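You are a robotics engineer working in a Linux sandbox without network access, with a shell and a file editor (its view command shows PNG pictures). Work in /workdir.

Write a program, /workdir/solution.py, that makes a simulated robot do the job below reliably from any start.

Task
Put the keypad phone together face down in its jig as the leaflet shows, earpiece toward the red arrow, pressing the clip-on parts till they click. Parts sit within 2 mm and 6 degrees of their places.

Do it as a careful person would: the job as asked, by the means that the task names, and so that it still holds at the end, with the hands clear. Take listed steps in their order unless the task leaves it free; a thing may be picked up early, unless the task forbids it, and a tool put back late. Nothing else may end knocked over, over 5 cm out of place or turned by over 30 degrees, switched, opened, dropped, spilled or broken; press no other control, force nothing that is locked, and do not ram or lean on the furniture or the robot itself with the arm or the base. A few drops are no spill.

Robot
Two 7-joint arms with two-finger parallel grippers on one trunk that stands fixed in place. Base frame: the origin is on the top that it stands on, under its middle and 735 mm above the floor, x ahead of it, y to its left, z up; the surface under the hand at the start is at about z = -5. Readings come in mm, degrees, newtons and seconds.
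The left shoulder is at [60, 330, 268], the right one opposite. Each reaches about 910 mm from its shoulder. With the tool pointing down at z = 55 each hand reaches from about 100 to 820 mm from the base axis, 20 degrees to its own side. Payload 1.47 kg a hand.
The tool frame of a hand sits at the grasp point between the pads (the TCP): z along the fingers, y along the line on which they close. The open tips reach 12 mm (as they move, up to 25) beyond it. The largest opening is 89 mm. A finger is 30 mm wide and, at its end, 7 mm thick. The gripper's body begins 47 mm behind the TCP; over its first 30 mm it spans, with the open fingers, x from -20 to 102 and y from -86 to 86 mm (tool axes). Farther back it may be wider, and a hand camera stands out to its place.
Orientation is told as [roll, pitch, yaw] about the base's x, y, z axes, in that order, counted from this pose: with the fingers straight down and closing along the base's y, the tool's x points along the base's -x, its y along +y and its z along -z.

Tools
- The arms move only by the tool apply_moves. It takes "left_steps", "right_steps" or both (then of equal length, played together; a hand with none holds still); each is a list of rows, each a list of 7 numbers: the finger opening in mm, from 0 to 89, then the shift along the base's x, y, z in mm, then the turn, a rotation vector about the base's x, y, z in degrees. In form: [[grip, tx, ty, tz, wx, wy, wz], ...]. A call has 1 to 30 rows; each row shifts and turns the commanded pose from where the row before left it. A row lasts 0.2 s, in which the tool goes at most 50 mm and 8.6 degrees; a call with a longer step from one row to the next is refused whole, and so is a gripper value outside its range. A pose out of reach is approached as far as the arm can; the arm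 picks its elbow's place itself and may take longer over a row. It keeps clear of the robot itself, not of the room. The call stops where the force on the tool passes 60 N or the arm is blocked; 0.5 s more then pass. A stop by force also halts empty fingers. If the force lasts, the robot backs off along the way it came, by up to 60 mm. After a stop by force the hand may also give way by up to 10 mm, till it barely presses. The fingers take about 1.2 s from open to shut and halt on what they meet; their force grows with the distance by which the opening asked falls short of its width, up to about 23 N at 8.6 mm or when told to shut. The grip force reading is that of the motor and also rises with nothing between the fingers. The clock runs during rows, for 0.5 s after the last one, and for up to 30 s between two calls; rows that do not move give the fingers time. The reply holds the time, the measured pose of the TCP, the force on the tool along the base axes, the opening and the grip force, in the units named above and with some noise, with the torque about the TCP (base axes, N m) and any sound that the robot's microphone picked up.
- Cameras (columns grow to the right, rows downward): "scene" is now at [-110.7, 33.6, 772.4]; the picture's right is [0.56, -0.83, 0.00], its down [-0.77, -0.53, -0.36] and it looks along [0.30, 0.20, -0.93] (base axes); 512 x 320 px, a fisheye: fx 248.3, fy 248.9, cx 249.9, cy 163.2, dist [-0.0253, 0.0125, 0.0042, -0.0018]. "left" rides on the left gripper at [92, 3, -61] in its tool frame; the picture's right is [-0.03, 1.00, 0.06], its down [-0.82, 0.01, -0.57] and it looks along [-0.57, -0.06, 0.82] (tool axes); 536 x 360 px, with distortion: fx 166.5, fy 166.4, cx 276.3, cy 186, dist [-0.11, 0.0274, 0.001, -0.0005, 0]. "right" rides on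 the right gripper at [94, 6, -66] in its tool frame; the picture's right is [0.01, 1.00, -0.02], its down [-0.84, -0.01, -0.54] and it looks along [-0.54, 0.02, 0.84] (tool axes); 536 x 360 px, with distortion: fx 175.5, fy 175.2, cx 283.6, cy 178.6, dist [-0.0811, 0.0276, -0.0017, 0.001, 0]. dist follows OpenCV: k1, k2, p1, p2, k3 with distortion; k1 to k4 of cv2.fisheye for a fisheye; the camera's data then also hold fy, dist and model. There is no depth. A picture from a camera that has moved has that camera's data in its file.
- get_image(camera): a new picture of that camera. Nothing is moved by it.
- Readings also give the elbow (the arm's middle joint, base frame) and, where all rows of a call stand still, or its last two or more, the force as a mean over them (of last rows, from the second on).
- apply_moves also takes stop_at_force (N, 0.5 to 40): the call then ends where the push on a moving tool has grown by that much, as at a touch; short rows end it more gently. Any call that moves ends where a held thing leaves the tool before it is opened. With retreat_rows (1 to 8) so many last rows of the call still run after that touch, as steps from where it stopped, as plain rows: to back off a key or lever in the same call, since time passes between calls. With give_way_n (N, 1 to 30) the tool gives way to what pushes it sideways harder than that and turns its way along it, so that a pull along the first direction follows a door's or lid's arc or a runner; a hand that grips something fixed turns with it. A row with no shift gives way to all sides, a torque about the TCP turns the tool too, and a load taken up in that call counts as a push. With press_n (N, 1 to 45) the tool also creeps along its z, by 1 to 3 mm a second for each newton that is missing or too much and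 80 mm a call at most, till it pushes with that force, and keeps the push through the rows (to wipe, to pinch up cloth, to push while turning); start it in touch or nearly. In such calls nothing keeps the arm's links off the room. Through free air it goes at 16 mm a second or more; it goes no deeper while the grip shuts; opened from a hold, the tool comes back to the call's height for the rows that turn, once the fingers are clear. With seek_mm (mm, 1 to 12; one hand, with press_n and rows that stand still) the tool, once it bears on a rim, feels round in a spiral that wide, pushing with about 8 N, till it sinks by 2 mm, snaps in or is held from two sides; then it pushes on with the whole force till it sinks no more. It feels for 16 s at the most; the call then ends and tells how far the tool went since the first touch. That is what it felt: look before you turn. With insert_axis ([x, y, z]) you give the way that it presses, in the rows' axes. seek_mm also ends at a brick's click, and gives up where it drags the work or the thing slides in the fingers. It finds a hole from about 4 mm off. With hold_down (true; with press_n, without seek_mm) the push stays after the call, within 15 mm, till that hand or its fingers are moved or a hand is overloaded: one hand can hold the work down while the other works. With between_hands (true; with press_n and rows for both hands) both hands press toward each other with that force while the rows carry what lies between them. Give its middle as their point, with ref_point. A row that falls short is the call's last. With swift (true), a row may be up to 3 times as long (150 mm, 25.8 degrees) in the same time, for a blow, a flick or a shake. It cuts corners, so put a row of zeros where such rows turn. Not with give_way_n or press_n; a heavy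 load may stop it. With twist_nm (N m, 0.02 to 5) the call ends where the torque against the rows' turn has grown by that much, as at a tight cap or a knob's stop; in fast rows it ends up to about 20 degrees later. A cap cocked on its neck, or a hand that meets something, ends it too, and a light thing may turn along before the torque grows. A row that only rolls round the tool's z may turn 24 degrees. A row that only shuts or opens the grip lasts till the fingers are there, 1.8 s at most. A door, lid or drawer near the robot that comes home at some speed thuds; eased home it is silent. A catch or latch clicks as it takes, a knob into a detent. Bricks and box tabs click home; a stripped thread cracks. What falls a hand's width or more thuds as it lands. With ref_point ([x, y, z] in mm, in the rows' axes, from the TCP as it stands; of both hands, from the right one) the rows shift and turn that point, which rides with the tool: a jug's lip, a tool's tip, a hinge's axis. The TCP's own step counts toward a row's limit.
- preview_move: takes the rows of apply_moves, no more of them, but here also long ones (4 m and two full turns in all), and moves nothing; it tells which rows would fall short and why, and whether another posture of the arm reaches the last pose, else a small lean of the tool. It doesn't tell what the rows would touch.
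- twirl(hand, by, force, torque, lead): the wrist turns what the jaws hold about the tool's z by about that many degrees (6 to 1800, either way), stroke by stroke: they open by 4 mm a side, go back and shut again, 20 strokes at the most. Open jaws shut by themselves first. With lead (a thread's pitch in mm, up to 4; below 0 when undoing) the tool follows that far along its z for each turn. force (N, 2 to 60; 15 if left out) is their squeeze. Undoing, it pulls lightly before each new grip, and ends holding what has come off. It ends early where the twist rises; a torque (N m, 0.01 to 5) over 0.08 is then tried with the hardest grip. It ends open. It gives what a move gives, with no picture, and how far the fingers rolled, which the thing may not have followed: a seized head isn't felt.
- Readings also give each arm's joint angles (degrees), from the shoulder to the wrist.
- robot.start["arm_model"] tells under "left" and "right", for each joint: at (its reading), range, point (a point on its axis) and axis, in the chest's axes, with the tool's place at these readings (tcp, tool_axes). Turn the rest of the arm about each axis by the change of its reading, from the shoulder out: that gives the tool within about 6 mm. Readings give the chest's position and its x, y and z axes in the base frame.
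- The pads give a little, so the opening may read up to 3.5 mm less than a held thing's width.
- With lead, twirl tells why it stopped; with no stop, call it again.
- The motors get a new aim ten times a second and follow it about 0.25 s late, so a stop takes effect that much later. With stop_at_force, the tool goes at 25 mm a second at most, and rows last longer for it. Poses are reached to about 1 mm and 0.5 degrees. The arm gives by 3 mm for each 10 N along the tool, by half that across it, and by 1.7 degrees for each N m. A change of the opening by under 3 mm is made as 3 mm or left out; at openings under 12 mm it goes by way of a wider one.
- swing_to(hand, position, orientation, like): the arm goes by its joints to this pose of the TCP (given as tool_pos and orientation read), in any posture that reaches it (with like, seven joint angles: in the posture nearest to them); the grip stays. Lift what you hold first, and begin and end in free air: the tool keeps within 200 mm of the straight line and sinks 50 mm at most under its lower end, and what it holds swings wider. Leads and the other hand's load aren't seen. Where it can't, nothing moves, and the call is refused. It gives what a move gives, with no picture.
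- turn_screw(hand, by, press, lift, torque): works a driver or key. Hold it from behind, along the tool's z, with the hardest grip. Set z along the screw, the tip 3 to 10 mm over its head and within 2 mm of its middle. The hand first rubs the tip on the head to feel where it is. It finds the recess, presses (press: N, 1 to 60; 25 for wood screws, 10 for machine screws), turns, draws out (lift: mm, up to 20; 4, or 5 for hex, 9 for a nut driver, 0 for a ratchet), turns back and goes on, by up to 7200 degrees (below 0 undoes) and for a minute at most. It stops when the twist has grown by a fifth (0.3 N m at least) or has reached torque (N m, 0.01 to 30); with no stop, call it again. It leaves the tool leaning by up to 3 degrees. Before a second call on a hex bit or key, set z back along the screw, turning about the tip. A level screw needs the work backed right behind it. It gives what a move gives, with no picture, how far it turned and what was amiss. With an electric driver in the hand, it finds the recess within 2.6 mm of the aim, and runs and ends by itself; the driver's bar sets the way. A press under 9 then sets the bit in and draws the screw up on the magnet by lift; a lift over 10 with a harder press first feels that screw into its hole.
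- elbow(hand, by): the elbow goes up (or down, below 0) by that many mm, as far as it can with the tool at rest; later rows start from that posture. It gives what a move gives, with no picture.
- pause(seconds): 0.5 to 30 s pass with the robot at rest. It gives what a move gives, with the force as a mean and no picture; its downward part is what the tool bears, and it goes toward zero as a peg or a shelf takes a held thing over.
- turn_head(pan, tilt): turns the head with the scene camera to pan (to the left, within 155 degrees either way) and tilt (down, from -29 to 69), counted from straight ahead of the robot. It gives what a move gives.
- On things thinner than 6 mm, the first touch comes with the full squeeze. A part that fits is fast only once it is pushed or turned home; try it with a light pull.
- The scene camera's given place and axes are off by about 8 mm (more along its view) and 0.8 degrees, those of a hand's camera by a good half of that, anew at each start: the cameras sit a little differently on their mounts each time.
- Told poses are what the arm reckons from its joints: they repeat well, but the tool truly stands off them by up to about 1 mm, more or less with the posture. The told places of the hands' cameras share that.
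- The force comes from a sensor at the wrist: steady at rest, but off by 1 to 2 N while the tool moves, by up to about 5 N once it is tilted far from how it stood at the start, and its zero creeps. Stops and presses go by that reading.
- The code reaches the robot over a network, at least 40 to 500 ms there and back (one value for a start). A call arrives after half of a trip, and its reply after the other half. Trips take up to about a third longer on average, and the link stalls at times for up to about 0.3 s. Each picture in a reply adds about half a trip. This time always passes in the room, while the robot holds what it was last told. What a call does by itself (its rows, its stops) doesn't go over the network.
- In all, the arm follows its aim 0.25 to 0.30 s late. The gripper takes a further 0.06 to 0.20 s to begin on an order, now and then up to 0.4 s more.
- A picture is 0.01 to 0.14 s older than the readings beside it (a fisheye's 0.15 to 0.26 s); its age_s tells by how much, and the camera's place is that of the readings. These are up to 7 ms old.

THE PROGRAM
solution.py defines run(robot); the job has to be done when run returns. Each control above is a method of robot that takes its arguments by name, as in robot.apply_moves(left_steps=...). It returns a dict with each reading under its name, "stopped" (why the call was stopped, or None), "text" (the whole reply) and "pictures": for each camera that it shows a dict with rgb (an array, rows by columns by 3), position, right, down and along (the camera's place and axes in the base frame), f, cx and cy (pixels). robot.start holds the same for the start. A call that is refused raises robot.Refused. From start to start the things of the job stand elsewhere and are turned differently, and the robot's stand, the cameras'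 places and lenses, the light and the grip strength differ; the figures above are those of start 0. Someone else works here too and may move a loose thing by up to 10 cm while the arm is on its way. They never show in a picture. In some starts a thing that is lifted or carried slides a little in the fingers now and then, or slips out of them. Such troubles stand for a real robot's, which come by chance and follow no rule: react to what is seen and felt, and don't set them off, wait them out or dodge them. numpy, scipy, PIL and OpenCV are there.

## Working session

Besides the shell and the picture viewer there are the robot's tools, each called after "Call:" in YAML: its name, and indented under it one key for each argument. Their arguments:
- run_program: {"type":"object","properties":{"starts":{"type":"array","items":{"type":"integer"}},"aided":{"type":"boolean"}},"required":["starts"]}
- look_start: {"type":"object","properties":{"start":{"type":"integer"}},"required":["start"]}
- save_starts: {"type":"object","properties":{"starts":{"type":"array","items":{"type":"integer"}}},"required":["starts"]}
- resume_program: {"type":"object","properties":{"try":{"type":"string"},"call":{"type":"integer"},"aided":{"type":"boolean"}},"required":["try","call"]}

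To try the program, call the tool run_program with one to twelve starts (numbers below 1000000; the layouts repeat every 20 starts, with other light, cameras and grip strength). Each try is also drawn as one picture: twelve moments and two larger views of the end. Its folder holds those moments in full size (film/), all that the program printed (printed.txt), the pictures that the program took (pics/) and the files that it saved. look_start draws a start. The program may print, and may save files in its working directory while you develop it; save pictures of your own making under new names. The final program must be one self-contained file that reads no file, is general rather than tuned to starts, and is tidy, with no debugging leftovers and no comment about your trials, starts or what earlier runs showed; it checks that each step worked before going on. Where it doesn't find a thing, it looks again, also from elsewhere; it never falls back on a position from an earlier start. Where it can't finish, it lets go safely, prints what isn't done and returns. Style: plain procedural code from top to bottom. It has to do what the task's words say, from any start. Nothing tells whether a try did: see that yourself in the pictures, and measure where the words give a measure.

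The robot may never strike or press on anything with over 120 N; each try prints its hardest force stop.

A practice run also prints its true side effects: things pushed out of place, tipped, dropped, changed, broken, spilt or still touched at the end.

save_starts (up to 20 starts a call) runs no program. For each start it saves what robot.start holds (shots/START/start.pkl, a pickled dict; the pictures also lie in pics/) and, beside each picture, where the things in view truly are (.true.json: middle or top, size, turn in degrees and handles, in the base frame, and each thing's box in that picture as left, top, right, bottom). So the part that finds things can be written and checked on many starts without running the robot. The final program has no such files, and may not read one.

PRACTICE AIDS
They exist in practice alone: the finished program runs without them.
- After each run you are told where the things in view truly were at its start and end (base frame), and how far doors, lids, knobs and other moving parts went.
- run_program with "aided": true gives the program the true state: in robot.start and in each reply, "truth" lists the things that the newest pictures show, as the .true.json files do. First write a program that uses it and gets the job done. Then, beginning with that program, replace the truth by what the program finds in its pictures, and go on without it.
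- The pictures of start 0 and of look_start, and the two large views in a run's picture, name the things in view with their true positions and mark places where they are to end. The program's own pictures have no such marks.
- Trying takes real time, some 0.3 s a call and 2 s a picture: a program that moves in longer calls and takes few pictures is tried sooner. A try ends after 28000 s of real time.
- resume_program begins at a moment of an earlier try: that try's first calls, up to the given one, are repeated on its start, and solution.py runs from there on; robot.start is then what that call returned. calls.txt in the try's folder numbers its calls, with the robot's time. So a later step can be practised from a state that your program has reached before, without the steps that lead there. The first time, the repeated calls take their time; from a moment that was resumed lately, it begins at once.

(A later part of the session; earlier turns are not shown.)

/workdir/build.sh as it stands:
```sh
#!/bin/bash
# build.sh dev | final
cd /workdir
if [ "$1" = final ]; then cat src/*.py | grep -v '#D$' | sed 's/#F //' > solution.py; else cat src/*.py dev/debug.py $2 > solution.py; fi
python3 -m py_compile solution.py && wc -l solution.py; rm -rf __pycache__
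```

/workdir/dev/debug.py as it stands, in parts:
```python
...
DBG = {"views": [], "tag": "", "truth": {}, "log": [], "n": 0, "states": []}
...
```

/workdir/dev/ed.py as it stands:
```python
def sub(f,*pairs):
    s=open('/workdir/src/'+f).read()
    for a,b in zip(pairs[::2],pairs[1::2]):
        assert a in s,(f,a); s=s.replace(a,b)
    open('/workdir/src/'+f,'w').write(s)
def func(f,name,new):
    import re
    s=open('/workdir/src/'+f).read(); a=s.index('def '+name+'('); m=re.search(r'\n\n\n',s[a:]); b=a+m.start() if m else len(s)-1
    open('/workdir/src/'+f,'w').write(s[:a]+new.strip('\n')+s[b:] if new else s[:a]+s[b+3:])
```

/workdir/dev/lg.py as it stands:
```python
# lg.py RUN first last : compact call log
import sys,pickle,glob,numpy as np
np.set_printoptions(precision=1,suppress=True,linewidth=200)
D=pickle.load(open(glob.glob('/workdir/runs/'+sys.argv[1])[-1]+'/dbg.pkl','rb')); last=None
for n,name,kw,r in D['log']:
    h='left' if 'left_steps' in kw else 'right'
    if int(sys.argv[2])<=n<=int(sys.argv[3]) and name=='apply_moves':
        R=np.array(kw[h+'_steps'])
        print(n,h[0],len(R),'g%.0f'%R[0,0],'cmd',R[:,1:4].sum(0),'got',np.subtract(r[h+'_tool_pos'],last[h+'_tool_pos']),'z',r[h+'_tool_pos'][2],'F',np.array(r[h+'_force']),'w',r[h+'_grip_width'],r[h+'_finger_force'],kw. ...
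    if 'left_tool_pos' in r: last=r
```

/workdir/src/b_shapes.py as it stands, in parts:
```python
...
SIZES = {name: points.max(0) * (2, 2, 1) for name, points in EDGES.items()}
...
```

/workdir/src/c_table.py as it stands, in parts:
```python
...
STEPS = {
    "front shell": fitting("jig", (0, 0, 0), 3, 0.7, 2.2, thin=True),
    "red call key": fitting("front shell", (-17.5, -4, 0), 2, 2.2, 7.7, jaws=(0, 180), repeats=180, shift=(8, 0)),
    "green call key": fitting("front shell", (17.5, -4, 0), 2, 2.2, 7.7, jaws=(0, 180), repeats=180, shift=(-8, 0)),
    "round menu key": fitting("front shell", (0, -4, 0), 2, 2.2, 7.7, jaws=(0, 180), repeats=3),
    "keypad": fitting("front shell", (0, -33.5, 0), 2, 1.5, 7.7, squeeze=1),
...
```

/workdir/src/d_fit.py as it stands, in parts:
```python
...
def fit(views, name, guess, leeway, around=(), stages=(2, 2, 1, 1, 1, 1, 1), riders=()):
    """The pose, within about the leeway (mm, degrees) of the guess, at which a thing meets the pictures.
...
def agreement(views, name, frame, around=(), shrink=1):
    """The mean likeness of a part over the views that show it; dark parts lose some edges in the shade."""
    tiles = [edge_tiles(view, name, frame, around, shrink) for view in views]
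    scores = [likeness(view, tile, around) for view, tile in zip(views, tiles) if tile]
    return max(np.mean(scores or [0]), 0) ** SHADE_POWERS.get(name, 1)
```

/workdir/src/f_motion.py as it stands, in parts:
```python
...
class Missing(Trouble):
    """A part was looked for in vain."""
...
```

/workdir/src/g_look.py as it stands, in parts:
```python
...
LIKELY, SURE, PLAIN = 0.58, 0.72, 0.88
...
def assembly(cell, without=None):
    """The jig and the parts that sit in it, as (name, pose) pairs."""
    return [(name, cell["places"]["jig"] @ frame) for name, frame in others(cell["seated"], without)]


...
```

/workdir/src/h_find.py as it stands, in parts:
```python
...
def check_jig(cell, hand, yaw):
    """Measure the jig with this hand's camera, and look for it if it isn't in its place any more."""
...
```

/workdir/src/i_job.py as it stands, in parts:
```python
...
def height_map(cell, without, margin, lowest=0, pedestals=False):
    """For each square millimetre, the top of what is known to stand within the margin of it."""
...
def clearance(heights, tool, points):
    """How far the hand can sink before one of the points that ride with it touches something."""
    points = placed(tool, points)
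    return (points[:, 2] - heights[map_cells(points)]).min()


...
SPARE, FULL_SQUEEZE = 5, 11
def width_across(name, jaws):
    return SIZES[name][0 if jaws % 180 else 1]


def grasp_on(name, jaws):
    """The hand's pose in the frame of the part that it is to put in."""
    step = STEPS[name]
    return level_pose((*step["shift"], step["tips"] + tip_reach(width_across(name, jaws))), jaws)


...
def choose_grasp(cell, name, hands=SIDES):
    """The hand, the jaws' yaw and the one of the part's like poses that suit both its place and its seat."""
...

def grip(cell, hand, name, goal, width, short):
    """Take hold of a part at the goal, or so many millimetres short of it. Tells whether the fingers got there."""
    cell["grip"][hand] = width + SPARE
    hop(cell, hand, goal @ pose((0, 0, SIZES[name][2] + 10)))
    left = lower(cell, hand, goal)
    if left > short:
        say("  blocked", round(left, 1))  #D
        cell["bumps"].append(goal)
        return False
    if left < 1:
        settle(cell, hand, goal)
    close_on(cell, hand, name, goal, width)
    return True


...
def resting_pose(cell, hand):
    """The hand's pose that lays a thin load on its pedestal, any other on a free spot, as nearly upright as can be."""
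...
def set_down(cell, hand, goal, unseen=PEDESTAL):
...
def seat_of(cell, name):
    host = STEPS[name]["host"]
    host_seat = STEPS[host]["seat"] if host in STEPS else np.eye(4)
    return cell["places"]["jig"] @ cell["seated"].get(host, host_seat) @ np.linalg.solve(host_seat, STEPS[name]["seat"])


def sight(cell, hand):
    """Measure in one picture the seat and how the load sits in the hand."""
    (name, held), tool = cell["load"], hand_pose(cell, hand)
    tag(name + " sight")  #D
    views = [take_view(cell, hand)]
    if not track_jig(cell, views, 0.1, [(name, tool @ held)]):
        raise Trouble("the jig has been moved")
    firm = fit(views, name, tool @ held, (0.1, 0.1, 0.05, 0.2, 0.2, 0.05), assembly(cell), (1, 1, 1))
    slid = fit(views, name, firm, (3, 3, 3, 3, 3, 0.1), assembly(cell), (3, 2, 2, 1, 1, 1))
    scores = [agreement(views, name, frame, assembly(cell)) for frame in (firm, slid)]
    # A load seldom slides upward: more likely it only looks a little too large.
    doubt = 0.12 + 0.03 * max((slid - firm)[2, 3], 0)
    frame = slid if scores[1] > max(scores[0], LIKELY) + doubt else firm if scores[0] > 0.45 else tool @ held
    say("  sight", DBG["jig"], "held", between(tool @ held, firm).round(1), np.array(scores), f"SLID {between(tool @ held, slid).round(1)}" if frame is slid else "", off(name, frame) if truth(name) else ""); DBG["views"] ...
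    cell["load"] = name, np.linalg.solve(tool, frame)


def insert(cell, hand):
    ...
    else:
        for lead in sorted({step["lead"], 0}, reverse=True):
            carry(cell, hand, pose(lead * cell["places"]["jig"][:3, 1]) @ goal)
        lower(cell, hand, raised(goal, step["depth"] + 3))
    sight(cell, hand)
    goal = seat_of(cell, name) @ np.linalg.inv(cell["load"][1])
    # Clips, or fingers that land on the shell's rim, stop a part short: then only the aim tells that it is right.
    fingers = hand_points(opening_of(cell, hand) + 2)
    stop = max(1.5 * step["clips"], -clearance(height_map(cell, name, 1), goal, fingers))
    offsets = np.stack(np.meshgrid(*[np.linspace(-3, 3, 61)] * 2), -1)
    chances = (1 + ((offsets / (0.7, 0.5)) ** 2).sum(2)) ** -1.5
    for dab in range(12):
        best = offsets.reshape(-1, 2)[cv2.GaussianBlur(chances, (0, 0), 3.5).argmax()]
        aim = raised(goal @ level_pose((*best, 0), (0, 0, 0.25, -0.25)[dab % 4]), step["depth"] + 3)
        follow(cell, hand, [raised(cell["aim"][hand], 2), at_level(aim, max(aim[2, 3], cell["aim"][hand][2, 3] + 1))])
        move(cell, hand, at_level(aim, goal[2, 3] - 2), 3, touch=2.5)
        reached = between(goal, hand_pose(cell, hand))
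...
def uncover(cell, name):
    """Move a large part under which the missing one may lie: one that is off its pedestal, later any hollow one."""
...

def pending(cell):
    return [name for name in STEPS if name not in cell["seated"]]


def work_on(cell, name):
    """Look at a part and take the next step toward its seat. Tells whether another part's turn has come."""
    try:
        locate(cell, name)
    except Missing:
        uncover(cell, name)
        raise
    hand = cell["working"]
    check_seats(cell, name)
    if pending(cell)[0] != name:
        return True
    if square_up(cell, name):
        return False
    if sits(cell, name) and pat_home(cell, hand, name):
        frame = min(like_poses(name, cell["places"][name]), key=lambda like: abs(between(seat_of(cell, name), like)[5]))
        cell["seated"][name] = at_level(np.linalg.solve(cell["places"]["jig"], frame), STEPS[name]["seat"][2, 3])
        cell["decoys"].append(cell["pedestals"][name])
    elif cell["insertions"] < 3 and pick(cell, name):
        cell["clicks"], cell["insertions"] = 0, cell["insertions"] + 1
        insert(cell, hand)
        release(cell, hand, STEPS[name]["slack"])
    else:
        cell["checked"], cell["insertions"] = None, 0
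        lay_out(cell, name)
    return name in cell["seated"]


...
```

```bash
cd /workdir && grep -v -E 'near|check |straighten' runs/055_start514/printed.txt | sed -n '20,90p' | cut -c1-140
```

```text
[390 v18] grip right 46.0 [ 0.2 -0.1  0.7] 1.0
[394 v19]   sight jig 0.83 [-0.1 -0.3  0.2 -0.1] held [-0.  -0.2  0.1 -0.7  0.  -0. ] [0.81 0.81]  
[396 v19]   dab [0. 0.] [ 0.7 -0.7  1.6 -0. ] 0.0
[398 v19]   dab [0. 0.] [ 0.2  0.6  0.4 -0. ] 0.0
[406 v21] locate display right 0.9 [307.3  25.2  24.9 -90.1   1.4] foot 16.74  jig 0.93 [ 0.2  0.5 -0.   0.1]
[406 v21]   sits? [ 0.16 -0.07 -0.    0.    0.   -0.25]
[410 v21]   pat [-0.1  1.1  0.2]
[411 v21] == earpiece
[433 v25] locate earpiece left 0.93 [337.5 231.6  15.5 101.6   4.3] foot 8.71  
[443 v25] grip left 16.1 [0.  0.4 0. ] 1.0
[449 v26]   sight jig 0.80 [ 0.3 -0.2  0.1 -0. ] held [ 0.  -0.2 -0.1  0.1  0.   0. ] [0.73 0.95] SLID [ 0.9 -3.8  2.8 -2.2 -0.8 -0. ] 
[451 v26]   dab [0. 0.] [ 0.1 -0.   5.9  0.1] 9.2
[459 v28] locate earpiece left 0.51 [278.7  43.6  25.2 -90.1   8. ] foot 18.35  jig 0.86 [-0.4  0.1 -0.   0.1]
[463 v30] locate earpiece left 0.68 [ 211.6  110.1   18.  -154.1   59.8] foot 12.0 0.5 jig 0.88 [ 0.1 -0.4  0.5  0. ]
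[469 v32] locate earpiece left 0.48 [195.7 119.8   7.9  10.1  25.2] foot 0.77  
[478 v34] locate earpiece left 0.43 [ 227.9  116.9    8.1 -150.3   83.5] foot 3.21 0.1 
[533 v46] survey earpiec 0.93,
[533 v46] unclear earpiece
[542 v50] locate earpiece left 0.63 [222.3  20.7  33.8   3.   70.2] foot 30.7 -0.3 jig 0.80 [-0.4 -0.   0.2 -0. ]
[549 v52] locate earpiece left 0.55 [219.   45.9  20.5 -83.3  74.2] foot 15.6 0.3 jig 0.84 [ 0.3 -0.2  0.1 -0.1]
[555 v54] locate circuit board left 0.89 [238.9 -91.9  14.2 101.2   0.3] foot 8.24  
[561 v56] locate rear frame left 0.77 [ 255.9 -172.9   19.    93.9    0.1] foot 8.2  
[567 v58] locate back cover left 0.85 [ 240.4 -262.2   16.7   90.3    0.1] foot 8.43  
earpiece: the earpiece is nowhere to be seen
[582 v62] locate earpiece left 0.62 [222.3  19.2  34.6  -1.4  71.4] foot 31.66 -0.3 jig 0.80 [-0.4  0.  -0.2 -0.1]
[586 v64] locate earpiece left 0.58 [271.4  43.1  25.2 -92.9  18.2] foot 18.45  jig 0.84 [ 0.2 -0.1  0.2  0. ]
[638 v76] survey earpiec 0.98,
[638 v76] unclear earpiece
[647 v80] locate earpiece left 0.58 [ 296.9 -166.1   20.9  -81.7   26.2] foot 19.34 -0.9 
[654 v82] locate earpiece left 0.52 [ 297.1 -167.2   21.8 -143.6   82.8] foot 17.36 0.1 
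[660 v84] locate circuit board left 0.89 [238.8 -91.9  14.3 101.2   0.2] foot 8.48  
[666 v86] locate rear frame left 0.76 [ 255.7 -173.    19.    93.9    0.2] foot 8.34  
[666 v86] lay out rear frame left cost 24 width 56 depth 8.8 tilt 0
[674 v86] grip left 56.1 [-0.2 -0.3  0.6] 1.0
[674 v86] set down rear frame [-280.  100.] pitch 0 cost (85, 53)
earpiece: the earpiece is nowhere to be seen
[693 v90] locate earpiece left 0.76 [ 269.1 -172.1   16.7   90.6   26.8] foot 15.2 -0.9 
[699 v92] locate earpiece left 0.47 [ 222.3 -117.9    0.7  177.5   84.6] foot -3.07 -0.1 
[705 v94] locate earpiece left 0.5 [ 268.7 -179.7   15.3 -101.5   88.8] foot 11.36 -0.0 
[758 v106] survey earpiec 0.93,
[758 v106] unclear earpiece
[769 v110] locate earpiece left 0.73 [ 378.2 -148.1   14.8   81.6   75.8] foot 11.5 -0.2 
[775 v112] locate earpiece left 0.53 [ 378.4 -143.1   13.3  -93.4   71.6] foot 10.23 -0.3 
[781 v114] locate earpiece left 0.47 [360.6 -83.3  12.2 105.7  64.6] foot 7.06 0.4 
[788 v116] locate back cover left 0.86 [ 240.5 -262.3   16.5   90.3    0. ] foot 8.45  
[788 v116] lay out back cover left cost 26 width 56 depth 9.0 tilt 0
[794 v116] grip left 56.1 [ 0.6 -0.3  0.2] 2.0
[794 v116] set down back cover [-141.  100.] pitch 0 cost (180, 149)
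earpiece: the earpiece is nowhere to be seen
[815 v120] locate earpiece left 0.65 [ 366.6 -203.    26.1   -4.7   20.8] foot 24.77 -0.9 
[836 v124] locate earpiece right 0.65 [ 378.9 -150.9   12.3   96.4   70. ] foot 9.71 -0.3 
[852 v128] locate earpiece left 0.53 [ 382.  -212.6   20.9  -37.3   75.6] foot 17.68 -0.2 
[858 v130] locate earpiece left 0.42 [ 365.4 -156.2   14.2   72.3   86. ] foot 10.05 0.1 
[911 v142] survey earpiec 0.96,
[911 v142] unclear earpiece
[920 v146] locate earpiece left 0.73 [199.1 -65.5   8.7  13.5  61.4] foot 3.06 0.5 jig 0.83 [ 0.1 -0.2  0.2 -0.1]
[926 v148] locate earpiece left 0.39 [234.1 -69.9  16.6  11.9  25.3] foot 9.77  
[932 v150] locate earpiece left 0.35 [286.7 -24.7   5.2   4.8  28.5] foot -1.5 0.9 
[938 v152] locate circuit board left 0.9 [239.  -91.9  14.5 101.2   0.3] foot 8.48  
[949 v154] locate rear frame left 0.81 [378.2 305.7  11.4   0.    0.3] foot 0.54  
[949 v154] lay out rear frame left cost 7 width 56 depth 7.8 tilt 0
[958 v154] grip left 56.1 [0.3 0.5 0.4] 4.0
[958 v154] set down rear frame [-280.  100.] pitch 0 cost (87, 69)
earpiece: the earpiece is nowhere to be seen
[981 v158] locate earpiece left 0.41 [ 230.1 -115.8   13.7   17.    65.3] foot 10.9 -0.4 
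[987 v160] locate earpiece left 0.54 [ 226.3 -153.5   16.2  177.    79.2] foot 12.74 -0.2 
[1040 v172] survey earpiec 0.95,
[1040 v172] unclear earpiece
[1050 v176] locate earpiece left 0.68 [ 378.4  352.6   27.  -118.3   88.9] foot 23.06 0.0 
[1057 v178] locate earpiece left 0.5 [362.8 284.6  23.3 -99.9  56.4] foot 17.79 0.6 
[1064 v180] locate back cover left 0.9 [378.6 165.4   8.5  -0.    0.3] foot 0.5  
```

```bash
cd /workdir && cat dev/res.py dev/debug.py | head -120; python3 - <<'E'
exec(open('/workdir/dev/ed.py').read())
sub('i_job.py',
'''    slid = fit(views, name, firm, (3, 3, 3, 3, 3, 0.1), assembly(cell), (3, 2, 2, 1, 1, 1))
    scores = [agreement(views, name, frame, assembly(cell)) for frame in (firm, slid)]
    # A load seldom slides upward: more likely it only looks a little too large.
    doubt = 0.12 + 0.03 * max((slid - firm)[2, 3], 0)
    frame = slid if scores[1] > max(scores[0], LIKELY) + doubt else''',
'''    # One picture hardly tells how far off a small load is, so it is taken to have slid the shortest way.
    slid = fit(views, name, firm, (*[SIZES[name].max() / 40] * 3, 2, 2, 0.1), assembly(cell), (3, 2, 2, 1, 1, 1))
    scores = [agreement(views, name, frame, assembly(cell)) for frame in (firm, slid)]
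    frame = slid if scores[1] > max(scores[0], LIKELY) + 0.12 else''',
'''    stop = max(1.5 * step["clips"], -clearance(height_map(cell, name, 1), goal, fingers))''',
'''    stop = np.clip(-clearance(height_map(cell, name, 1), goal, fingers), 1.5 * step["clips"], 3)''',
'''def grip(cell, hand, name, goal, width, short):''','''def grip(cell, hand, name, goal, width, short, spare=SPARE):''',
'''    cell["grip"][hand] = width + SPARE
''','''    cell["grip"][hand] = width + spare
''',
'''def pending(cell):''','''def fish(cell, name):
    """Feel in its seat for a small part that has vanished on its way in: on its side, it may not show there."""
    cell["places"][name], cell["insertions"] = seat_of(cell, name), 0
    hand, jaws, _ = choose_grasp(cell, name)
    check_jig(cell, hand, jaws)
    seat = cell["places"][name] = seat_of(cell, name)
    if grip(cell, hand, name, seat @ grasp_on(name, jaws), width_across(name, jaws), 3, STEPS[name]["slack"]):
        set_down(cell, hand, resting_pose(cell, hand))


def pending(cell):''',
'''    except Missing:
        uncover(cell, name)
''','''    except Missing:
        if cell["insertions"] and SIZES[name].max() < 35:
            fish(cell, name)
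        else:
            uncover(cell, name)
''')
E
cat > /tmp/x.py <<'E'
DBG["last"]="earpiece"
_p=persist
def persist(cell,label,attempts,*a): return _p(cell,label,min(attempts,8),*a)
E
python3 dev/lg.py 055_start514 449 460 150; python3 dev/res.py 055_start514 455 /tmp/x.py
```

```text
# res.py RUN label [RUN label ...] [extra.py] -> builds solution.py that resumes at the snapshots; prints the call numbers
import sys,pickle,glob,os
A=sys.argv[1:]; extra=open(A.pop()).read() if len(A)%2 else ''; R=[]
for run,label in zip(A[::2],A[1::2]):
    d=glob.glob('/workdir/runs/'+run)[-1]; D=pickle.load(open(d+'/dbg.pkl','rb'))
    S=[s for s in D['states'] if s[0]<=int(label)][-1] if label.isdigit() else [s for s in D['states'] if s[1].startswith(label)][0]
    R.append((S[0],S[2],[r['time_s'] for n,_,_,r in D['log'] if n<=S[0] and 'time_s' in r][-1])); print(os.path.basename(d),'call',S[0])
open('/tmp/res.py','w').write(f'RESUME = {R!r}\n'+extra)
os.system('/workdir/build.sh dev /tmp/res.py')


import pickle, time, traceback, os
np.set_printoptions(precision=2, suppress=True, linewidth=200)
DBG = {"views": [], "tag": "", "truth": {}, "log": [], "n": 0, "states": []}
TN = {'jig': 'phone jig', 'circuit board': 'green circuit board', 'battery': 'small battery', 'back cover': 'orange back cover'}
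def say(*a): print(f"[{DBG['n']} v{len(DBG['views'])-1}]", *a, flush=True)
def tag(t): DBG["tag"] = t
def keep(view):
    v = dict(view, tag=DBG["tag"], truth=dict(DBG["truth"]), call=DBG["n"]); v["rgb"] = cv2.imencode(".png", v["rgb"])[1]; v["clear"] = np.packbits(v["clear"])
    DBG["views"].append(v)
def truth(name):
    t = DBG["truth"].get(TN.get(name, name))
    return t and (t["centre"], t["yaw"], t["tilt"], t["foot_top_z"])
def off(name, frame):
    t = truth(name)
    if not t: return np.r_[middle_of(name, frame), yaw_of(frame), tilt_of(frame)].round(1)
    return np.r_[middle_of(name, frame) - t[0], wrapped(yaw_of(frame) - t[1]), tilt_of(frame), t[2]].round(1)
def snapshot(cell, label):
    DBG["states"].append((DBG["n"], label, pickle.dumps({k: v for k, v in cell.items() if k not in ("robot", "reading")})))
class Spy:
    def __init__(s, robot): s.r = robot; s.start = robot.start; s.Refused = robot.Refused; s.note("start", {}, robot.start)
    def note(s, name, kw, r):
        for t in r.get("truth") or []: DBG["truth"][t["name"]] = t
        DBG["log"].append((DBG["n"], name, kw, {k: v for k, v in r.items() if k not in ("pictures", "truth", "arm_model")}))
        for l in r["text"].split("\n"):
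            if "heard" in l or "click" in l or "thud" in l: say("SOUND", l[:150])
        return r
    def __getattr__(s, name):
        def call(**kw):
            DBG["n"] += 1
            return s.note(name, kw, getattr(s.r, name)(**kw))
        return call
_run = run
def run(robot):
    t = time.time()
    try: _run(Spy(robot))
    except Exception: print("\n".join(l for l in traceback.format_exc().split("\n") if not set(l) <= set(" ~^"))[-700:])
    pickle.dump(DBG, open("dbg.pkl", "wb"))
    print(" " * 3000 + f"real {time.time()-t:.0f} cpu {time.process_time():.0f} views {len(DBG['views'])}")
RESUME = None
def resume(cell):
    if RESUME: R = min(RESUME, key=lambda r: abs(r[2] - cell["reading"]["time_s"])); cell.update(pickle.loads(R[1])); DBG["n"] = R[0]
    return bool(RESUME)
450 l 2 g5 cmd [2.7 0.1 1. ] got [ 1.6 -0.6  1.2] z 55.3 F [ 0.5 -0.2  0.4] w 16.1 24.9  
451 l 18 g5 cmd [  0.2   0.  -10.3] got [ 1.   0.4 -2.7] z 52.6 F [ 0.3 -0.4  0.8] w 16.1 25.1 2.5 stopped in row 6 (left hand): the force on the tool changed by as much as was asked; the commanded pose now lies on the row's line, as far along as th
452 l 1 g19 cmd [0. 0. 0.] got [ 0.  -0.1  0. ] z 52.6 F [ 0.3 -0.5  0.1] w 19.1 0.1  
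453 l 3 g19 cmd [ 0.   0.  13.6] got [-0.3  0.2 13.5] z 66.1 F [ 0.5 -0.2  0.1] w 19.1 0.0  
454 l 1 g89 cmd [ 0.   0.  10.9] got [ 0.2  0.  10.5] z 76.6 F [ 0.3 -0.2  0.1] w 88.9 0.2  
455 l 4 g89 cmd [53.3 -0.4  0. ] got [53.3 -0.5  0.6] z 77.2 F [ 0.3 -0.4  0.3] w 88.9 0.0  
456 l 2 g89 cmd [ 0.  0. -4.] got [ 0.1 -0.4 -4.2] z 73.0 F [0.3 0.1 0.4] w 88.9 0.1  
458 l 4 g89 cmd [-66.   -0.4   0. ] got [-66.1   0.    0.3] z 73.3 F [ 0.4 -0.2  0.2] w 88.9 0.2  
460 l 14 g89 cmd [-0.4 66.   0. ] got [-0.5 65.5 -0.4] z 72.9 F [ 0.5 -0.5  0.1] w 88.9 0.0  
1846 solution.py
055_start514 call 453
```

Call:
resume_program:
  try: "055_start514"
  call: 453

```text
start 514: the program ran to its end; ended at 735 s after 37 calls; force stops 0; side effects: none; picture: runs/056_start514/film.png
truly, at the start (base frame, mm): front shell middle [252.0, 137.0, 18.0], turned 104.0 degrees; display middle [198.0, 229.0, 16.0], turned -91.0 degrees; keypad middle [273.0, 230.0, 16.0], turned -85.0 degrees; round menu key middle [198.0, 300.0, 16.0], turned -90.0 degrees; green call key middle [253.0, 301.0, 16.0], turned -90.0 degrees; red call key middle [308.0, 301.0, 16.0], turned -90.0 degrees; earpiece middle [337.0, 231.0, 15.0], turned 101.0 degrees; green circuit board middle [239.0, -92.0, 14.0], turned 101.0 degrees; camera middle [364.0, -77.0, 15.0], turned -80.0 degrees; ringer speaker middle [370.0, -149.0, 15.0], turned -82.0 degrees; rear frame middle [256.0, -173.0, 18.0], turned 94.0 degrees; small battery middle [369.0, -237.0, 15.0], turned 161.0 degrees; orange back cover middle [241.0, -263.0, 16.0], turned 90.0 degrees; keypad phone leaflet middle [554.0, 27.0, 126.0], turned -90.0 degrees; phone jig middle [279.0, 26.0, 13.0], turned -90.0 degrees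; keypad phone parts board middle [284.0, 26.0, 7.0], turned -90.0 degrees
truly, at the end (base frame, mm): front shell middle [279.0, 25.0, 26.0], turned -90.0 degrees; display middle [307.0, 25.0, 24.0], turned -90.0 degrees; keypad middle [245.0, 25.0, 24.0], turned -90.0 degrees; round menu key middle [275.0, 25.0, 24.0], turned 59.0 degrees; green call key middle [275.0, 8.0, 24.0], turned -89.0 degrees; red call key middle [275.0, 43.0, 24.0], turned -90.0 degrees; earpiece middle [333.0, 26.0, 25.0], turned -89.0 degrees; green circuit board middle [239.0, -92.0, 14.0], turned 101.0 degrees; camera middle [364.0, -77.0, 15.0], turned -80.0 degrees; ringer speaker middle [370.0, -149.0, 15.0], turned -82.0 degrees; rear frame middle [256.0, -173.0, 18.0], turned 94.0 degrees; small battery middle [369.0, -237.0, 15.0], turned 161.0 degrees; orange back cover middle [241.0, -263.0, 16.0], turned 90.0 degrees
                                                                                                                                                                                                                                                                                                                                                                                                                                                                                                                                                                                                                                                                                                                                                                                                                                                                                                                                                                                                                                                                                                                                                                                                                                                                                                                                                                                                                                                                                                                              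                                                                                                                                                                                                                                                                                                                                                                                                                                                                                                                                                                                                                                                                                                                                                                                                                                                                                                                                                                                                                                               real 93 cpu 12 views 6
```

```bash
cd /workdir && cut -c1-150 runs/056_start514/printed.txt | head -30; cat dev/drop.py
```

```text
[453 v-1] == earpiece
[459 v1]   near 0.76 [334.8  27.   27.  -88.9  12. ]
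[459 v1] locate earpiece left 0.78 [335.7  27.   27.3 -89.7  35.1] foot 21.06 0.8 jig 0.84 [-0.3  0.1 -0.1  0. ]
[459 v1]   sits? [-0.7   2.7   2.86 35.11  0.58  0.02]
[459 v1] push earpiece left [-6. -6.] cost 119
[472 v3] check left jig 0.89 [ 0.2 -0.2  0.  -0.1]
[476 v5]   near 0.89 [334.3  26.2  26.6 -89.2  32.1]
[476 v5] locate earpiece left 0.92 [333.1  26.3  25.2 -90.3   2.2] foot 18.37  jig 0.85 [-0.2 -0.1  0.1  0. ]
[476 v5]   sits? [-0.32 -0.68 -0.    0.    0.   -0.02]
[480 v5]   pat [-0.5  0.5 -0.1]
Not put in: circuit board, ringer speaker, camera, rear frame, battery, back cover
[481 v5] == parking
                                                                                                                                                      

_carry = carry
DROPPED = set()
def carry(cell, hand, goal):
    name = cell["load"][0]
    rng = DBG.setdefault("rng", np.random.default_rng(int(abs(cell["bench"][0, 3]) * 1000)))
    if name in DROPPED or name in cell.setdefault("dropped", set()) or np.linalg.norm((goal - cell["places"]["jig"])[:2, 3]) > 95:
        return _carry(cell, hand, goal)
    cell["dropped"].add(name)
    if rng.random() < 0.3: return _carry(cell, hand, goal)
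    heights, points = height_map(cell, cell["load"][0], 9, PEDESTAL, True), loaded_points(cell, hand)
    start = cell["aim"][hand]
    path = [start, *path_to(cell, hand, start, at_level(goal, start[2, 3]), 70)]
    lifts = [4 - clearance(heights, tool, points) for tool in path]
    path = [raised(tool, max(lift - 3 * max(abs(row - index) - 1, 0) for row, lift in enumerate(lifts))) for index, tool in enumerate(path)]
    lift_load(cell, hand, path[0])
    k = max(1, int((len(path) - 2) * rng.uniform(0.1, 1)))
    follow(cell, hand, path[:k])
    cell["grip"][hand] = opening_of(cell, hand) + 4
    follow(cell, hand, (path + 3 * path[-1:])[k:k + 3])
    set_grip(cell, hand, cell["grip"][hand])
    cell["width"] = 200
    raise Trouble("DROP")
```

```bash
cd /workdir && cat >> /tmp/x.py <<'E'
_l=locate
def locate(cell,name):
    if not DBG.get("once"):
        DBG["once"]=1; raise Missing("forced")
    return _l(cell,name)
E
python3 dev/res.py 055_start514 455 /tmp/x.py
```

```text
1851 solution.py
055_start514 call 453
```

Call:
resume_program:
  try: "055_start514"
  call: 453

```text
start 514: the program ran to its end; ended at 762 s after 59 calls; force stops 0; side effects: none; picture: runs/057_start514/film.png
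truly, at the start (base frame, mm): front shell middle [252.0, 137.0, 18.0], turned 104.0 degrees; display middle [198.0, 229.0, 16.0], turned -91.0 degrees; keypad middle [273.0, 230.0, 16.0], turned -85.0 degrees; round menu key middle [198.0, 300.0, 16.0], turned -90.0 degrees; green call key middle [253.0, 301.0, 16.0], turned -90.0 degrees; red call key middle [308.0, 301.0, 16.0], turned -90.0 degrees; earpiece middle [337.0, 231.0, 15.0], turned 101.0 degrees; green circuit board middle [239.0, -92.0, 14.0], turned 101.0 degrees; camera middle [364.0, -77.0, 15.0], turned -80.0 degrees; ringer speaker middle [370.0, -149.0, 15.0], turned -82.0 degrees; rear frame middle [256.0, -173.0, 18.0], turned 94.0 degrees; small battery middle [369.0, -237.0, 15.0], turned 161.0 degrees; orange back cover middle [241.0, -263.0, 16.0], turned 90.0 degrees; keypad phone leaflet middle [554.0, 27.0, 126.0], turned -90.0 degrees; phone jig middle [279.0, 26.0, 13.0], turned -90.0 degrees; keypad phone parts board middle [284.0, 26.0, 7.0], turned -90.0 degrees
truly, at the end (base frame, mm): front shell middle [279.0, 26.0, 26.0], turned -90.0 degrees; display middle [307.0, 26.0, 24.0], turned -90.0 degrees; keypad middle [245.0, 26.0, 24.0], turned -90.0 degrees; round menu key middle [275.0, 26.0, 24.0], turned 59.0 degrees; green call key middle [275.0, 9.0, 24.0], turned -90.0 degrees; red call key middle [275.0, 44.0, 24.0], turned -90.0 degrees; earpiece middle [333.0, 26.0, 25.0], turned -90.0 degrees; green circuit board middle [239.0, -92.0, 14.0], turned 101.0 degrees; camera middle [364.0, -77.0, 15.0], turned -80.0 degrees; ringer speaker middle [370.0, -149.0, 15.0], turned -82.0 degrees; rear frame middle [256.0, -173.0, 18.0], turned 94.0 degrees; small battery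 middle [369.0, -237.0, 15.0], turned 161.0 degrees; orange back cover middle [241.0, -263.0, 16.0], turned 90.0 degrees
                                                                                                                                                                                                                                                                                                                                                                                                                                                                                                                                                                                                                                                                                                                                                                                                                                                                                                                                                                                                                                                                                                                                                                                                                                                                                                                                                                                                                                                                                                                                                                                                                                                                                                                                                                                                                                                                                                                                                                                                                                                                                                                                                                                                                                                                                                                                                                       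                                                                                                                                                                                                    real 109 cpu 14 views 14
```

```bash
cd /workdir && cut -c1-150 runs/057_start514/printed.txt | head -40
```

```text
[453 v-1] == earpiece
[460 v1] locate circuit board left 0.89 [238.8 -91.9  14.2 101.2   0.2] foot 8.26  
[466 v3] locate rear frame left 0.93 [ 256.  -173.    18.9   93.8    0.2] foot 8.18  
[472 v5] locate back cover left 0.83 [ 240.5 -262.2   16.7   90.3    0.2] foot 8.53  
earpiece: forced
[477 v7] check left jig 0.89 [-0.4  0.2 -0.2  0.2]
[481 v9]   near 0.73 [334.8  27.   26.7 -88.4  13.2]
[481 v9] locate earpiece left 0.76 [336.   26.9  26.7 -88.2  36.5] foot 20.45 0.8 jig 0.86 [ 0.1 -0.2  0.1 -0.1]
[481 v9]   sits? [-0.3   3.15  2.25 36.36 -2.61  0.29]
[481 v9] push earpiece left [-6.  5.] cost 121
[494 v11] check left jig 0.88 [-0.1 -0.1 -0.3 -0. ]
[498 v13]   near 0.87 [334.1  26.6  26.8 -89.2  33.3]
[498 v13] locate earpiece left 0.92 [332.6  26.7  25.7 -89.    3.2] foot 18.79  jig 0.85 [ 0.2 -0.1  0.3  0. ]
[498 v13]   seat green call key 0.68 gap 56
[498 v13]   sits? [-0.23 -0.87 -0.    0.    0.    0.82]
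[502 v13]   pat [-0.2  0.7 -0.5]
Not put in: circuit board, ringer speaker, camera, rear frame, battery, back cover
[503 v13] == parking
                                                                                                                                                      
```

```bash
cd /workdir && sed -i 's/DBG\["once"\]=1;/DBG["once"]=cell["insertions"]=1;/' /tmp/x.py && python3 dev/res.py 055_start514 455 /tmp/x.py
```

```text
1851 solution.py
055_start514 call 453
```

Call:
resume_program:
  try: "055_start514"
  call: 453

```text
start 514: the program ran to its end; ended at 1724 s after 608 calls; force stops 1, the hardest at 72 N; side effects: kp earpiece was dropped, not set down; picture: runs/058_start514/film.png
truly, at the start (base frame, mm): front shell middle [252.0, 137.0, 18.0], turned 104.0 degrees; display middle [198.0, 229.0, 16.0], turned -91.0 degrees; keypad middle [273.0, 230.0, 16.0], turned -85.0 degrees; round menu key middle [198.0, 300.0, 16.0], turned -90.0 degrees; green call key middle [253.0, 301.0, 16.0], turned -90.0 degrees; red call key middle [308.0, 301.0, 16.0], turned -90.0 degrees; earpiece middle [337.0, 231.0, 15.0], turned 101.0 degrees; green circuit board middle [239.0, -92.0, 14.0], turned 101.0 degrees; camera middle [364.0, -77.0, 15.0], turned -80.0 degrees; ringer speaker middle [370.0, -149.0, 15.0], turned -82.0 degrees; rear frame middle [256.0, -173.0, 18.0], turned 94.0 degrees; small battery middle [369.0, -237.0, 15.0], turned 161.0 degrees; orange back cover middle [241.0, -263.0, 16.0], turned 90.0 degrees; keypad phone leaflet middle [554.0, 27.0, 126.0], turned -90.0 degrees; phone jig middle [279.0, 26.0, 13.0], turned -90.0 degrees; keypad phone parts board middle [284.0, 26.0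, 7.0], turned -90.0 degrees
truly, at the end (base frame, mm): front shell middle [280.0, 26.0, 26.0], turned -90.0 degrees; display middle [308.0, 26.0, 24.0], turned -90.0 degrees; keypad middle [246.0, 26.0, 24.0], turned -90.0 degrees; round menu key middle [276.0, 26.0, 24.0], turned 58.0 degrees; green call key middle [276.0, 9.0, 24.0], turned -90.0 degrees; red call key middle [276.0, 43.0, 24.0], turned -90.0 degrees; green circuit board middle [239.0, -92.0, 14.0], turned 101.0 degrees; camera middle [364.0, -77.0, 15.0], turned -80.0 degrees; ringer speaker middle [370.0, -149.0, 15.0], turned -82.0 degrees; rear frame middle [378.0, 305.0, 11.0], turned 0.0 degrees; small battery middle [369.0, -237.0, 15.0], turned 161.0 degrees; orange back cover middle [378.0, 165.0, 8.0], turned 0.0 degrees
                                                                                                                                                                                                                                                                                                                                                                                                                                                                                                                                                                                                                                                                                                                                                                                                                                                                                                                                                                                                                                                                                                                                                                                                                                                                                                                                                                                                                                                                                                                                                                                                                                            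                                                                                                                                                                                                                                                                                                                                                                                                                                                                                                                                                                                                                                                                                                                                                                                                                                                                                                                            real 1029 cpu 236 views 134
```

```bash
cd /workdir && cut -c1-150 runs/058_start514/printed.txt | head -40
```

```text
[453 v-1] == earpiece
[459 v1] check left jig 0.89 [-0.5  0.2 -0.2  0.2]
[479 v1] grip left 16.1 [ 0.  -0.2  1.5] 0.0
[479 v1] set down earpiece [-99. 100.] pitch 0 cost (15, 0)
earpiece: forced
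[493 v3] check left jig 0.90 [ 0.1 -0.2 -0.  -0. ]
[500 v5] locate earpiece left 0.93 [378.8 119.2   7.3   0.9   5.6] foot 0.63  
[514 v5] grip left 16.1 [-0.1 -0.1  0.1] 1.0
[520 v6]   sight jig 0.79 [ 0.2  0.1  0.2 -0. ] held [ 0.1 -0.1 -0.   0.  -0.   0. ] [0.92 0.93]  
[522 v6]   dab [0. 0.] [ 0.3  0.3  1.6 -0.2] 3.0
[533 v8]   near 0.88 [334.1  27.9  26.7 -89.6   7.9]
[533 v8] locate earpiece left 0.88 [334.1  28.   26.7 -88.9   9.4] foot 20.03  jig 0.84 [ 0.1 -0.1 -0.2 -0.1]
[533 v8]   sits? [-2.13 -0.67  1.82 -1.88  9.23  0.49]
[533 v8] lay out earpiece left cost 39 width 7 depth 2.4 tilt 2
[541 v8] grip left 6.8 [-0.5  0.3 -0.2] 1.0
[541 v8] set down earpiece [-151.  100.] pitch 9 cost (16, 0)
[560 v10] check right jig 0.89 [ 0.  -0.3 -0.6 -0.2]
[567 v12]   near 0.01 [368.7 166.4   7.6 -91.7   1.2]
[567 v12] locate earpiece right 0.5 [453.6 142.5  -0.6  67.5  70.5] foot -5.17 0.3 
[573 v14]   near 0.34 [458.  151.7  -4.9  55.9  71. ]
[573 v14] locate earpiece right 0.68 [463.7 197.   11.5 -91.3   8.9] foot 10.64 -1.0 
[574 v14] SOUND heard: thud
[591 v16] check left jig 0.89 [-0.3  0.3 -0.1  0.1]
[598 v18]   near 0.61 [462.5 197.2  13.   85.    8.3]
[598 v18] locate earpiece left 0.61 [462.5 197.2  13.   85.    8.3] foot 12.02 -1.0 
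earpiece: stopped in row 4 (left hand): the force on the tool passed its limit at 72 N (the readings are from after the stop); the commanded pose is n
[607 v21] check left jig 0.89 [0.1 0.  0.  0. ]
[614 v23]   near 0.53 [474.7 193.6  10.8  67.9   3.2]
[614 v23] locate earpiece left 0.67 [474.3 193.7  14.   90.4  25.3] foot 12.73 -0.9 
[620 v25]   near 0.45 [473.5 193.6  15.   92.2  26.7]
[620 v25] locate earpiece left 0.58 [435.6 228.8   0.8  99.7  80.8] foot -2.6 -0.2 
[644 v31] straighten right 42 34 -> [3. 3.] [-0.1  0.1 -0.6] 
[673 v37] survey earpiec 0.95,
[673 v37] unclear earpiece
[678 v39] check left jig 0.89 [ 0.1 -0.1  0.1 -0. ]
[682 v41]   near 0.66 [222.   20.9  33.4   0.5  71.5]
[682 v41] locate earpiece left 0.66 [222.   20.9  33.4   0.5  71.5] foot 30.24 -0.3 jig 0.79 [-0.2  0.   0.1  0. ]
[689 v43]   near 0.14 [221.9  11.9  33.7   3.4  74.6]
[689 v43] locate earpiece left 0.61 [220.8  44.3  22.   91.   11.1] foot 20.67 -1.0 jig 0.82 [ 0.1  0.   0.  -0. ]
[689 v43] push earpiece left [ 0. -8.] cost 160
```

```bash
cd /workdir && python3 dev/lg.py 058_start514 519 527 140; echo; python3 dev/lg.py 058_start514 538 554 140; echo; python3 dev/lg.py 058_start514 570 578 200; echo;  python3 dev/lg.py 058_start514 596 602 400
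```

```text
519 l 4 g5 cmd [ 0.   0.  -9.5] got [ -0.3   0.  -10.1] z 53.4 F [ 0.6 -0.4  0.5] w 16.1 25.3 4 
521 l 2 g5 cmd [ 0.3 -0.3  1. ] got [ 0.7 -0.4  1. ] z 54.4 F [ 0.6 -0.1  0.5] w 16.1 25.0  
522 l 13 g5 cmd [ 0.   0.  -7.6] got [ 0.   0.  -3.7] z 50.7 F [ 0.5 -0.4  0.6] w 16.1 25.3 2.5 stopped in row 9 (left hand): the force on the tool changed by as much as was asked; the commanded pose now lies on the row's line, as far a
523 l 1 g19 cmd [0. 0. 0.] got [ 0.   0.  -0.2] z 50.5 F [ 0.5 -0.4  0.7] w 18.7 0.1  
524 l 3 g19 cmd [ 0.   0.  13.6] got [ 0.2  0.1 14.1] z 64.6 F [0.6 0.  0.4] w 18.7 0.0  
525 l 2 g89 cmd [ 0.   0.  12.8] got [-0.1 -0.2 12.2] z 76.8 F [ 0.3 -0.1  0. ] w 88.9 0.1  
526 l 4 g89 cmd [56.8  0.4  0. ] got [56.9  0.5 -0.3] z 76.5 F [0.4 0.1 0.4] w 88.9 0.0  
527 l 3 g89 cmd [ 0.   0.  -8.4] got [ 0.1  0.1 -8. ] z 68.5 F [0.2 0.1 0.4] w 88.9 0.0  

538 l 2 g12 cmd [ 0.5 -0.2  3.1] got [ 1.3 -1.   3.6] z 56.0 F [0.1 0.  0.6] w 12.1 0.1  
539 l 2 g12 cmd [ 0.  0. -3.] got [-0.3 -0.1 -3.3] z 52.7 F [ 0.9 -0.3  0.6] w 12.1 0.0 4 
540 l 1 g0 cmd [0. 0. 0.] got [-0.2  0.1 -0.2] z 52.5 F [ 0.4 -0.3  0.7] w 6.8 25.5  
541 l 2 g0 cmd [0. 0. 0.] got [0. 0. 0.] z 52.5 F [ 0.7 -0.4  0.8] w 6.8 25.0  
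542 l 4 g0 cmd [ 0.   0.  13.5] got [-0.1  0.2 14.6] z 67.1 F [ 0.4 -0.3  0.5] w 6.8 24.4 6 
543 l 14 g0 cmd [ 43.5 152.  -18.6] got [ 43.3 152.9 -19.6] z 47.5 F [ 0.3 -0.2  0.7] w 6.8 24.6  
544 l 1 g0 cmd [ 0.  0. -0.] got [ 0.  -0.3 -0.1] z 47.4 F [0.5 0.  0.4] w 6.8 24.4 6 
545 l 4 g0 cmd [ 0.2 -0.2 -0.2] got [0.3 0.  0.2] z 47.6 F [ 0.7 -0.3  0.6] w 6.8 24.2  
546 l 17 g0 cmd [  0.    0.  -26.8] got [ -0.1  -0.5 -14. ] z 33.6 F [ 0.5 -0.3  0.8] w 6.8 24.6 4 stopped in row 11 (left hand): the force on the tool changed by as much as was asked; the commanded pose now lies on the row's line, as far 
547 l 1 g0 cmd [0. 0. 1.] got [0.1 0.3 1. ] z 34.6 F [ 0.4 -0.3  0.3] w 6.8 24.7  
548 l 1 g13 cmd [0. 0. 0.] got [ 0.   0.  -0.1] z 34.5 F [ 0.5 -0.1  0.5] w 12.8 0.2  
549 l 3 g13 cmd [ 0.   0.  13.6] got [-0.1  0.1 13.5] z 48.0 F [ 0.5 -0.4  0.2] w 12.8 0.1  
550 l 3 g13 cmd [ 0.   0.  28.6] got [-0.7 -0.2 28.5] z 76.5 F [ 0.6 -0.5  0.3] w 12.8 0.0  
551 l 5 g13 cmd [ 0.   0.  93.2] got [ 0.8  0.2 93.6] z 170.1 F [ 0.7 -0.3  0.4] w 12.8 0.0  
552 l 6 g13 cmd [ 25.1 182.  120. ] got [ 24.8 181.6 119.4] z 289.5 F [ 0.5 -0.3  0.3] w 12.8 0.0  
553 l 6 g13 cmd [ 16.7 121.3  80. ] got [ 17.7 120.7  80.3] z 369.8 F [ 0.7 -0.3  0.6] w 12.8 0.0  
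554 r 8 g89 cmd [ -43.3  177.5 -111.8] got [ -43.1  177.4 -112.5] z 257.8 F [-0.1  0.3  0.1] w 88.9 0.0  

571 r 4 g89 cmd [-0.4 66.   2. ] got [-0.4 65.2  2.3] z 64.5 F [-0.1  0.3  0.2] w 88.9 0.0  
572 r 2 g89 cmd [ 0.  0. -2.] got [-0.1 -0.1 -2.2] z 62.3 F [-0.1  0.3  0. ] w 88.9 0.0  
574 r 7 g89 cmd [ -34.  -102.9   63.2] got [ -33.7 -102.5   63.2] z 125.5 F [-0.2  0.4  0. ] w 88.9 0.0  
575 r 1 g89 cmd [0. 0. 0.] got [0. 0. 0.] z 125.5 F [-0.3  0.4  0. ] w 88.9 0.1  
577 r 2 g89 cmd [ 0.1 -0.2 -0.3] got [ 0.1  0.  -0.1] z 125.0 F [-0.3  0.3 -0.2] w 88.9 0.0  
578 r 7 g89 cmd [-24.3 -73.5  45.2] got [-24.  -73.6  44.5] z 169.5 F [-0.2  0.3 -0.1] w 88.9 0.0  

596 l 4 g89 cmd [ -1.2 -50.    2.3] got [ -0.9 -49.8   2.2] z 63.4 F [ 0.7 -0.1  0.5] w 88.4 0.2  
597 l 2 g89 cmd [ 0.   0.  -2.3] got [ 0.  -0.3 -2. ] z 61.4 F [ 0.2 -0.2  1. ] w 88.4 0.0  
599 l 25 g89 cmd [-66.    1.5   2.3] got [-66.8   1.8   1.8] z 63.2 F [ 0.7 -0.7  0.7] w 88.4 0.1  
600 l 2 g89 cmd [ 0.   0.  -2.3] got [-0.1  0.3 -2.5] z 60.7 F [ 0.2 -0.3  0.9] w 88.4 0.1  
602 l 4 g89 cmd [66.  -1.8  2.3] got [66.5 -4.6 14. ] z 74.7 F [-2.5 -1.1  4.9] w 88.4 0.0  stopped in row 4 (left hand): the force on the tool passed its limit at 72 N (the readings are from after the stop); the commanded pose is now the measured one
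```

View /workdir/runs/058_start514/film.png

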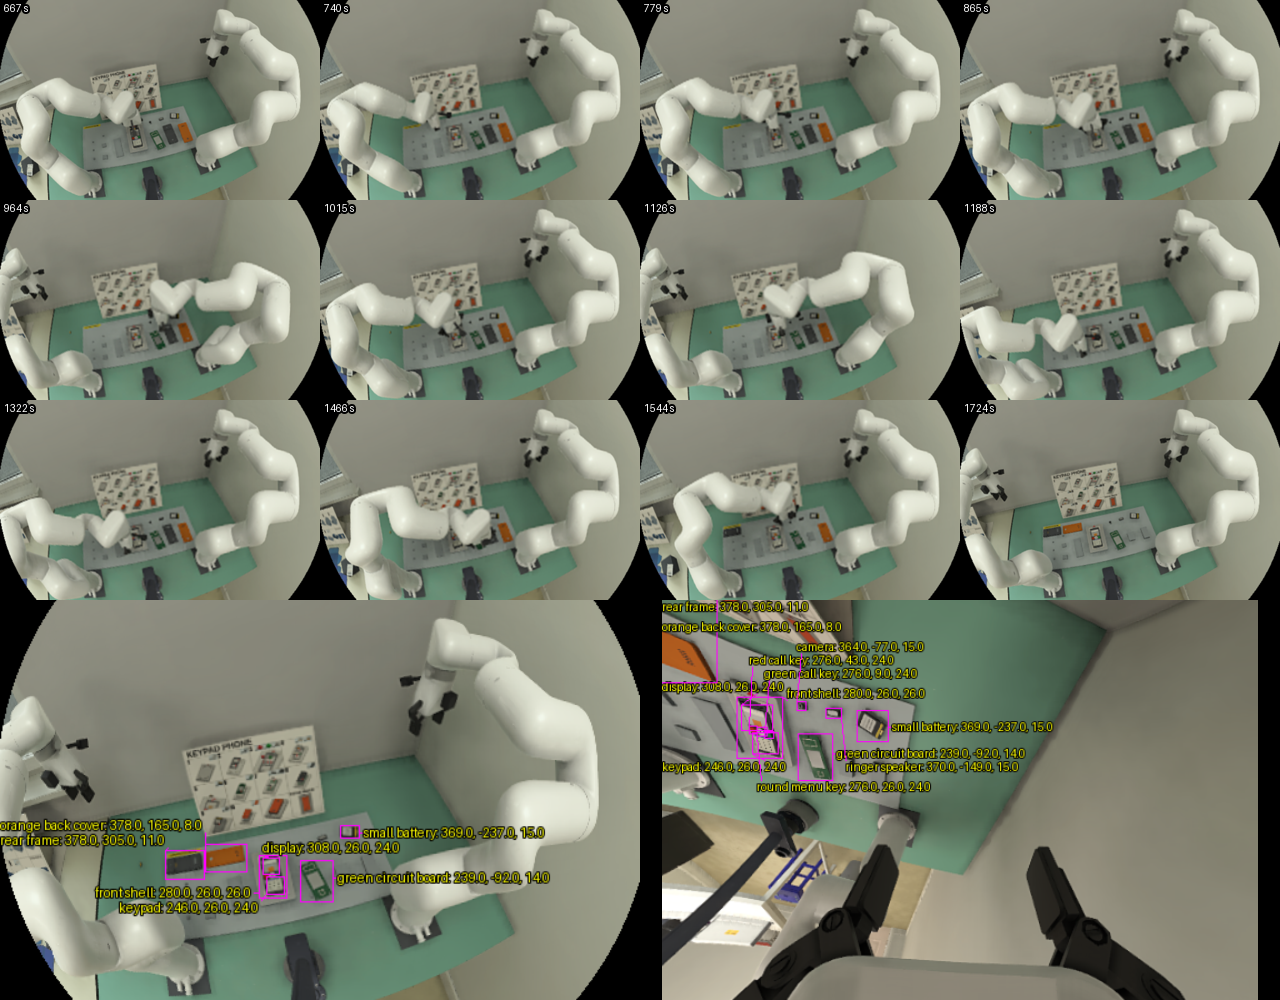

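```bash
cd /workdir && cat > solution.py <<'E'
import cv2, numpy as np
def run(robot):
    P=[]
    def shot(): P.append(robot.get_image(camera="left")["pictures"]["left"]["rgb"][120:300,180:380])
    shot()
    robot.apply_moves(left_steps=[[12.8,0,0,10,0,0,0]]*3); shot()
    robot.apply_moves(left_steps=[[30,0,0,0,0,0,0]]*3); shot()
    robot.pause(seconds=30); shot()
    cv2.imwrite("f.png",cv2.resize(np.hstack(P),None,fx=2,fy=2,interpolation=cv2.INTER_CUBIC)[...,::-1])
E
tail -n +547 runs/058_start514/calls.txt | head -5 | cut -c1-150;  head -3 runs/058_start514/calls.txt | cut -c1-150
```

```text
547 793.9 s apply_moves
548 795.5 s apply_moves
549 796.7 s apply_moves
550 798.0 s apply_moves
551 799.6 s apply_moves
1 2.8 s apply_moves
2 5.9 s apply_moves
3 8.1 s apply_moves
```

Call:
resume_program:
  try: "058_start514"
  call: 549

```text
start 514: the program ran to its end; ended at 831 s after 7 calls; force stops 0; side effects: kp earpiece is still touched; picture: runs/059_start514/film.png
truly, at the start (base frame, mm): front shell middle [252.0, 137.0, 18.0], turned 104.0 degrees; display middle [198.0, 229.0, 16.0], turned -91.0 degrees; keypad middle [273.0, 230.0, 16.0], turned -85.0 degrees; round menu key middle [198.0, 300.0, 16.0], turned -90.0 degrees; green call key middle [253.0, 301.0, 16.0], turned -90.0 degrees; red call key middle [308.0, 301.0, 16.0], turned -90.0 degrees; earpiece middle [337.0, 231.0, 15.0], turned 101.0 degrees; green circuit board middle [239.0, -92.0, 14.0], turned 101.0 degrees; camera middle [364.0, -77.0, 15.0], turned -80.0 degrees; ringer speaker middle [370.0, -149.0, 15.0], turned -82.0 degrees; rear frame middle [256.0, -173.0, 18.0], turned 94.0 degrees; small battery middle [369.0, -237.0, 15.0], turned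 161.0 degrees; orange back cover middle [241.0, -263.0, 16.0], turned 90.0 degrees; keypad phone leaflet middle [554.0, 27.0, 126.0], turned -90.0 degrees; phone jig middle [279.0, 26.0, 13.0], turned -90.0 degrees; keypad phone parts board middle [284.0, 26.0, 7.0], turned -90.0 degrees
truly, at the end (base frame, mm): front shell middle [280.0, 26.0, 26.0], turned -90.0 degrees; display middle [308.0, 26.0, 24.0], turned -90.0 degrees; keypad middle [246.0, 26.0, 24.0], turned -90.0 degrees; round menu key middle [276.0, 26.0, 24.0], turned 58.0 degrees; green call key middle [276.0, 9.0, 24.0], turned -90.0 degrees; red call key middle [276.0, 43.0, 24.0], turned -90.0 degrees; earpiece middle [390.0, 177.0, 51.0], turned -90.0 degrees; green circuit board middle [239.0, -92.0, 14.0], turned 101.0 degrees; camera middle [364.0, -77.0, 15.0], turned -80.0 degrees; ringer speaker middle [370.0, -149.0, 15.0], turned -82.0 degrees; rear frame middle [256.0, -173.0, 18.0], turned 94.0 degrees; small battery middle [369.0, -237.0, 15.0], turned 161.0 degrees; orange back cover middle [241.0, -263.0, 16.0], turned 90.0 degrees; phone jig middle [279.0, 25.0, 13.0], turned -90.0 degrees; keypad phone parts board middle [284.0, 26.0, 7.0], turned -90.0 degrees; keypad phone leaflet middle [554.0, 27.0, 126.0], turned -90.0 degrees
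```

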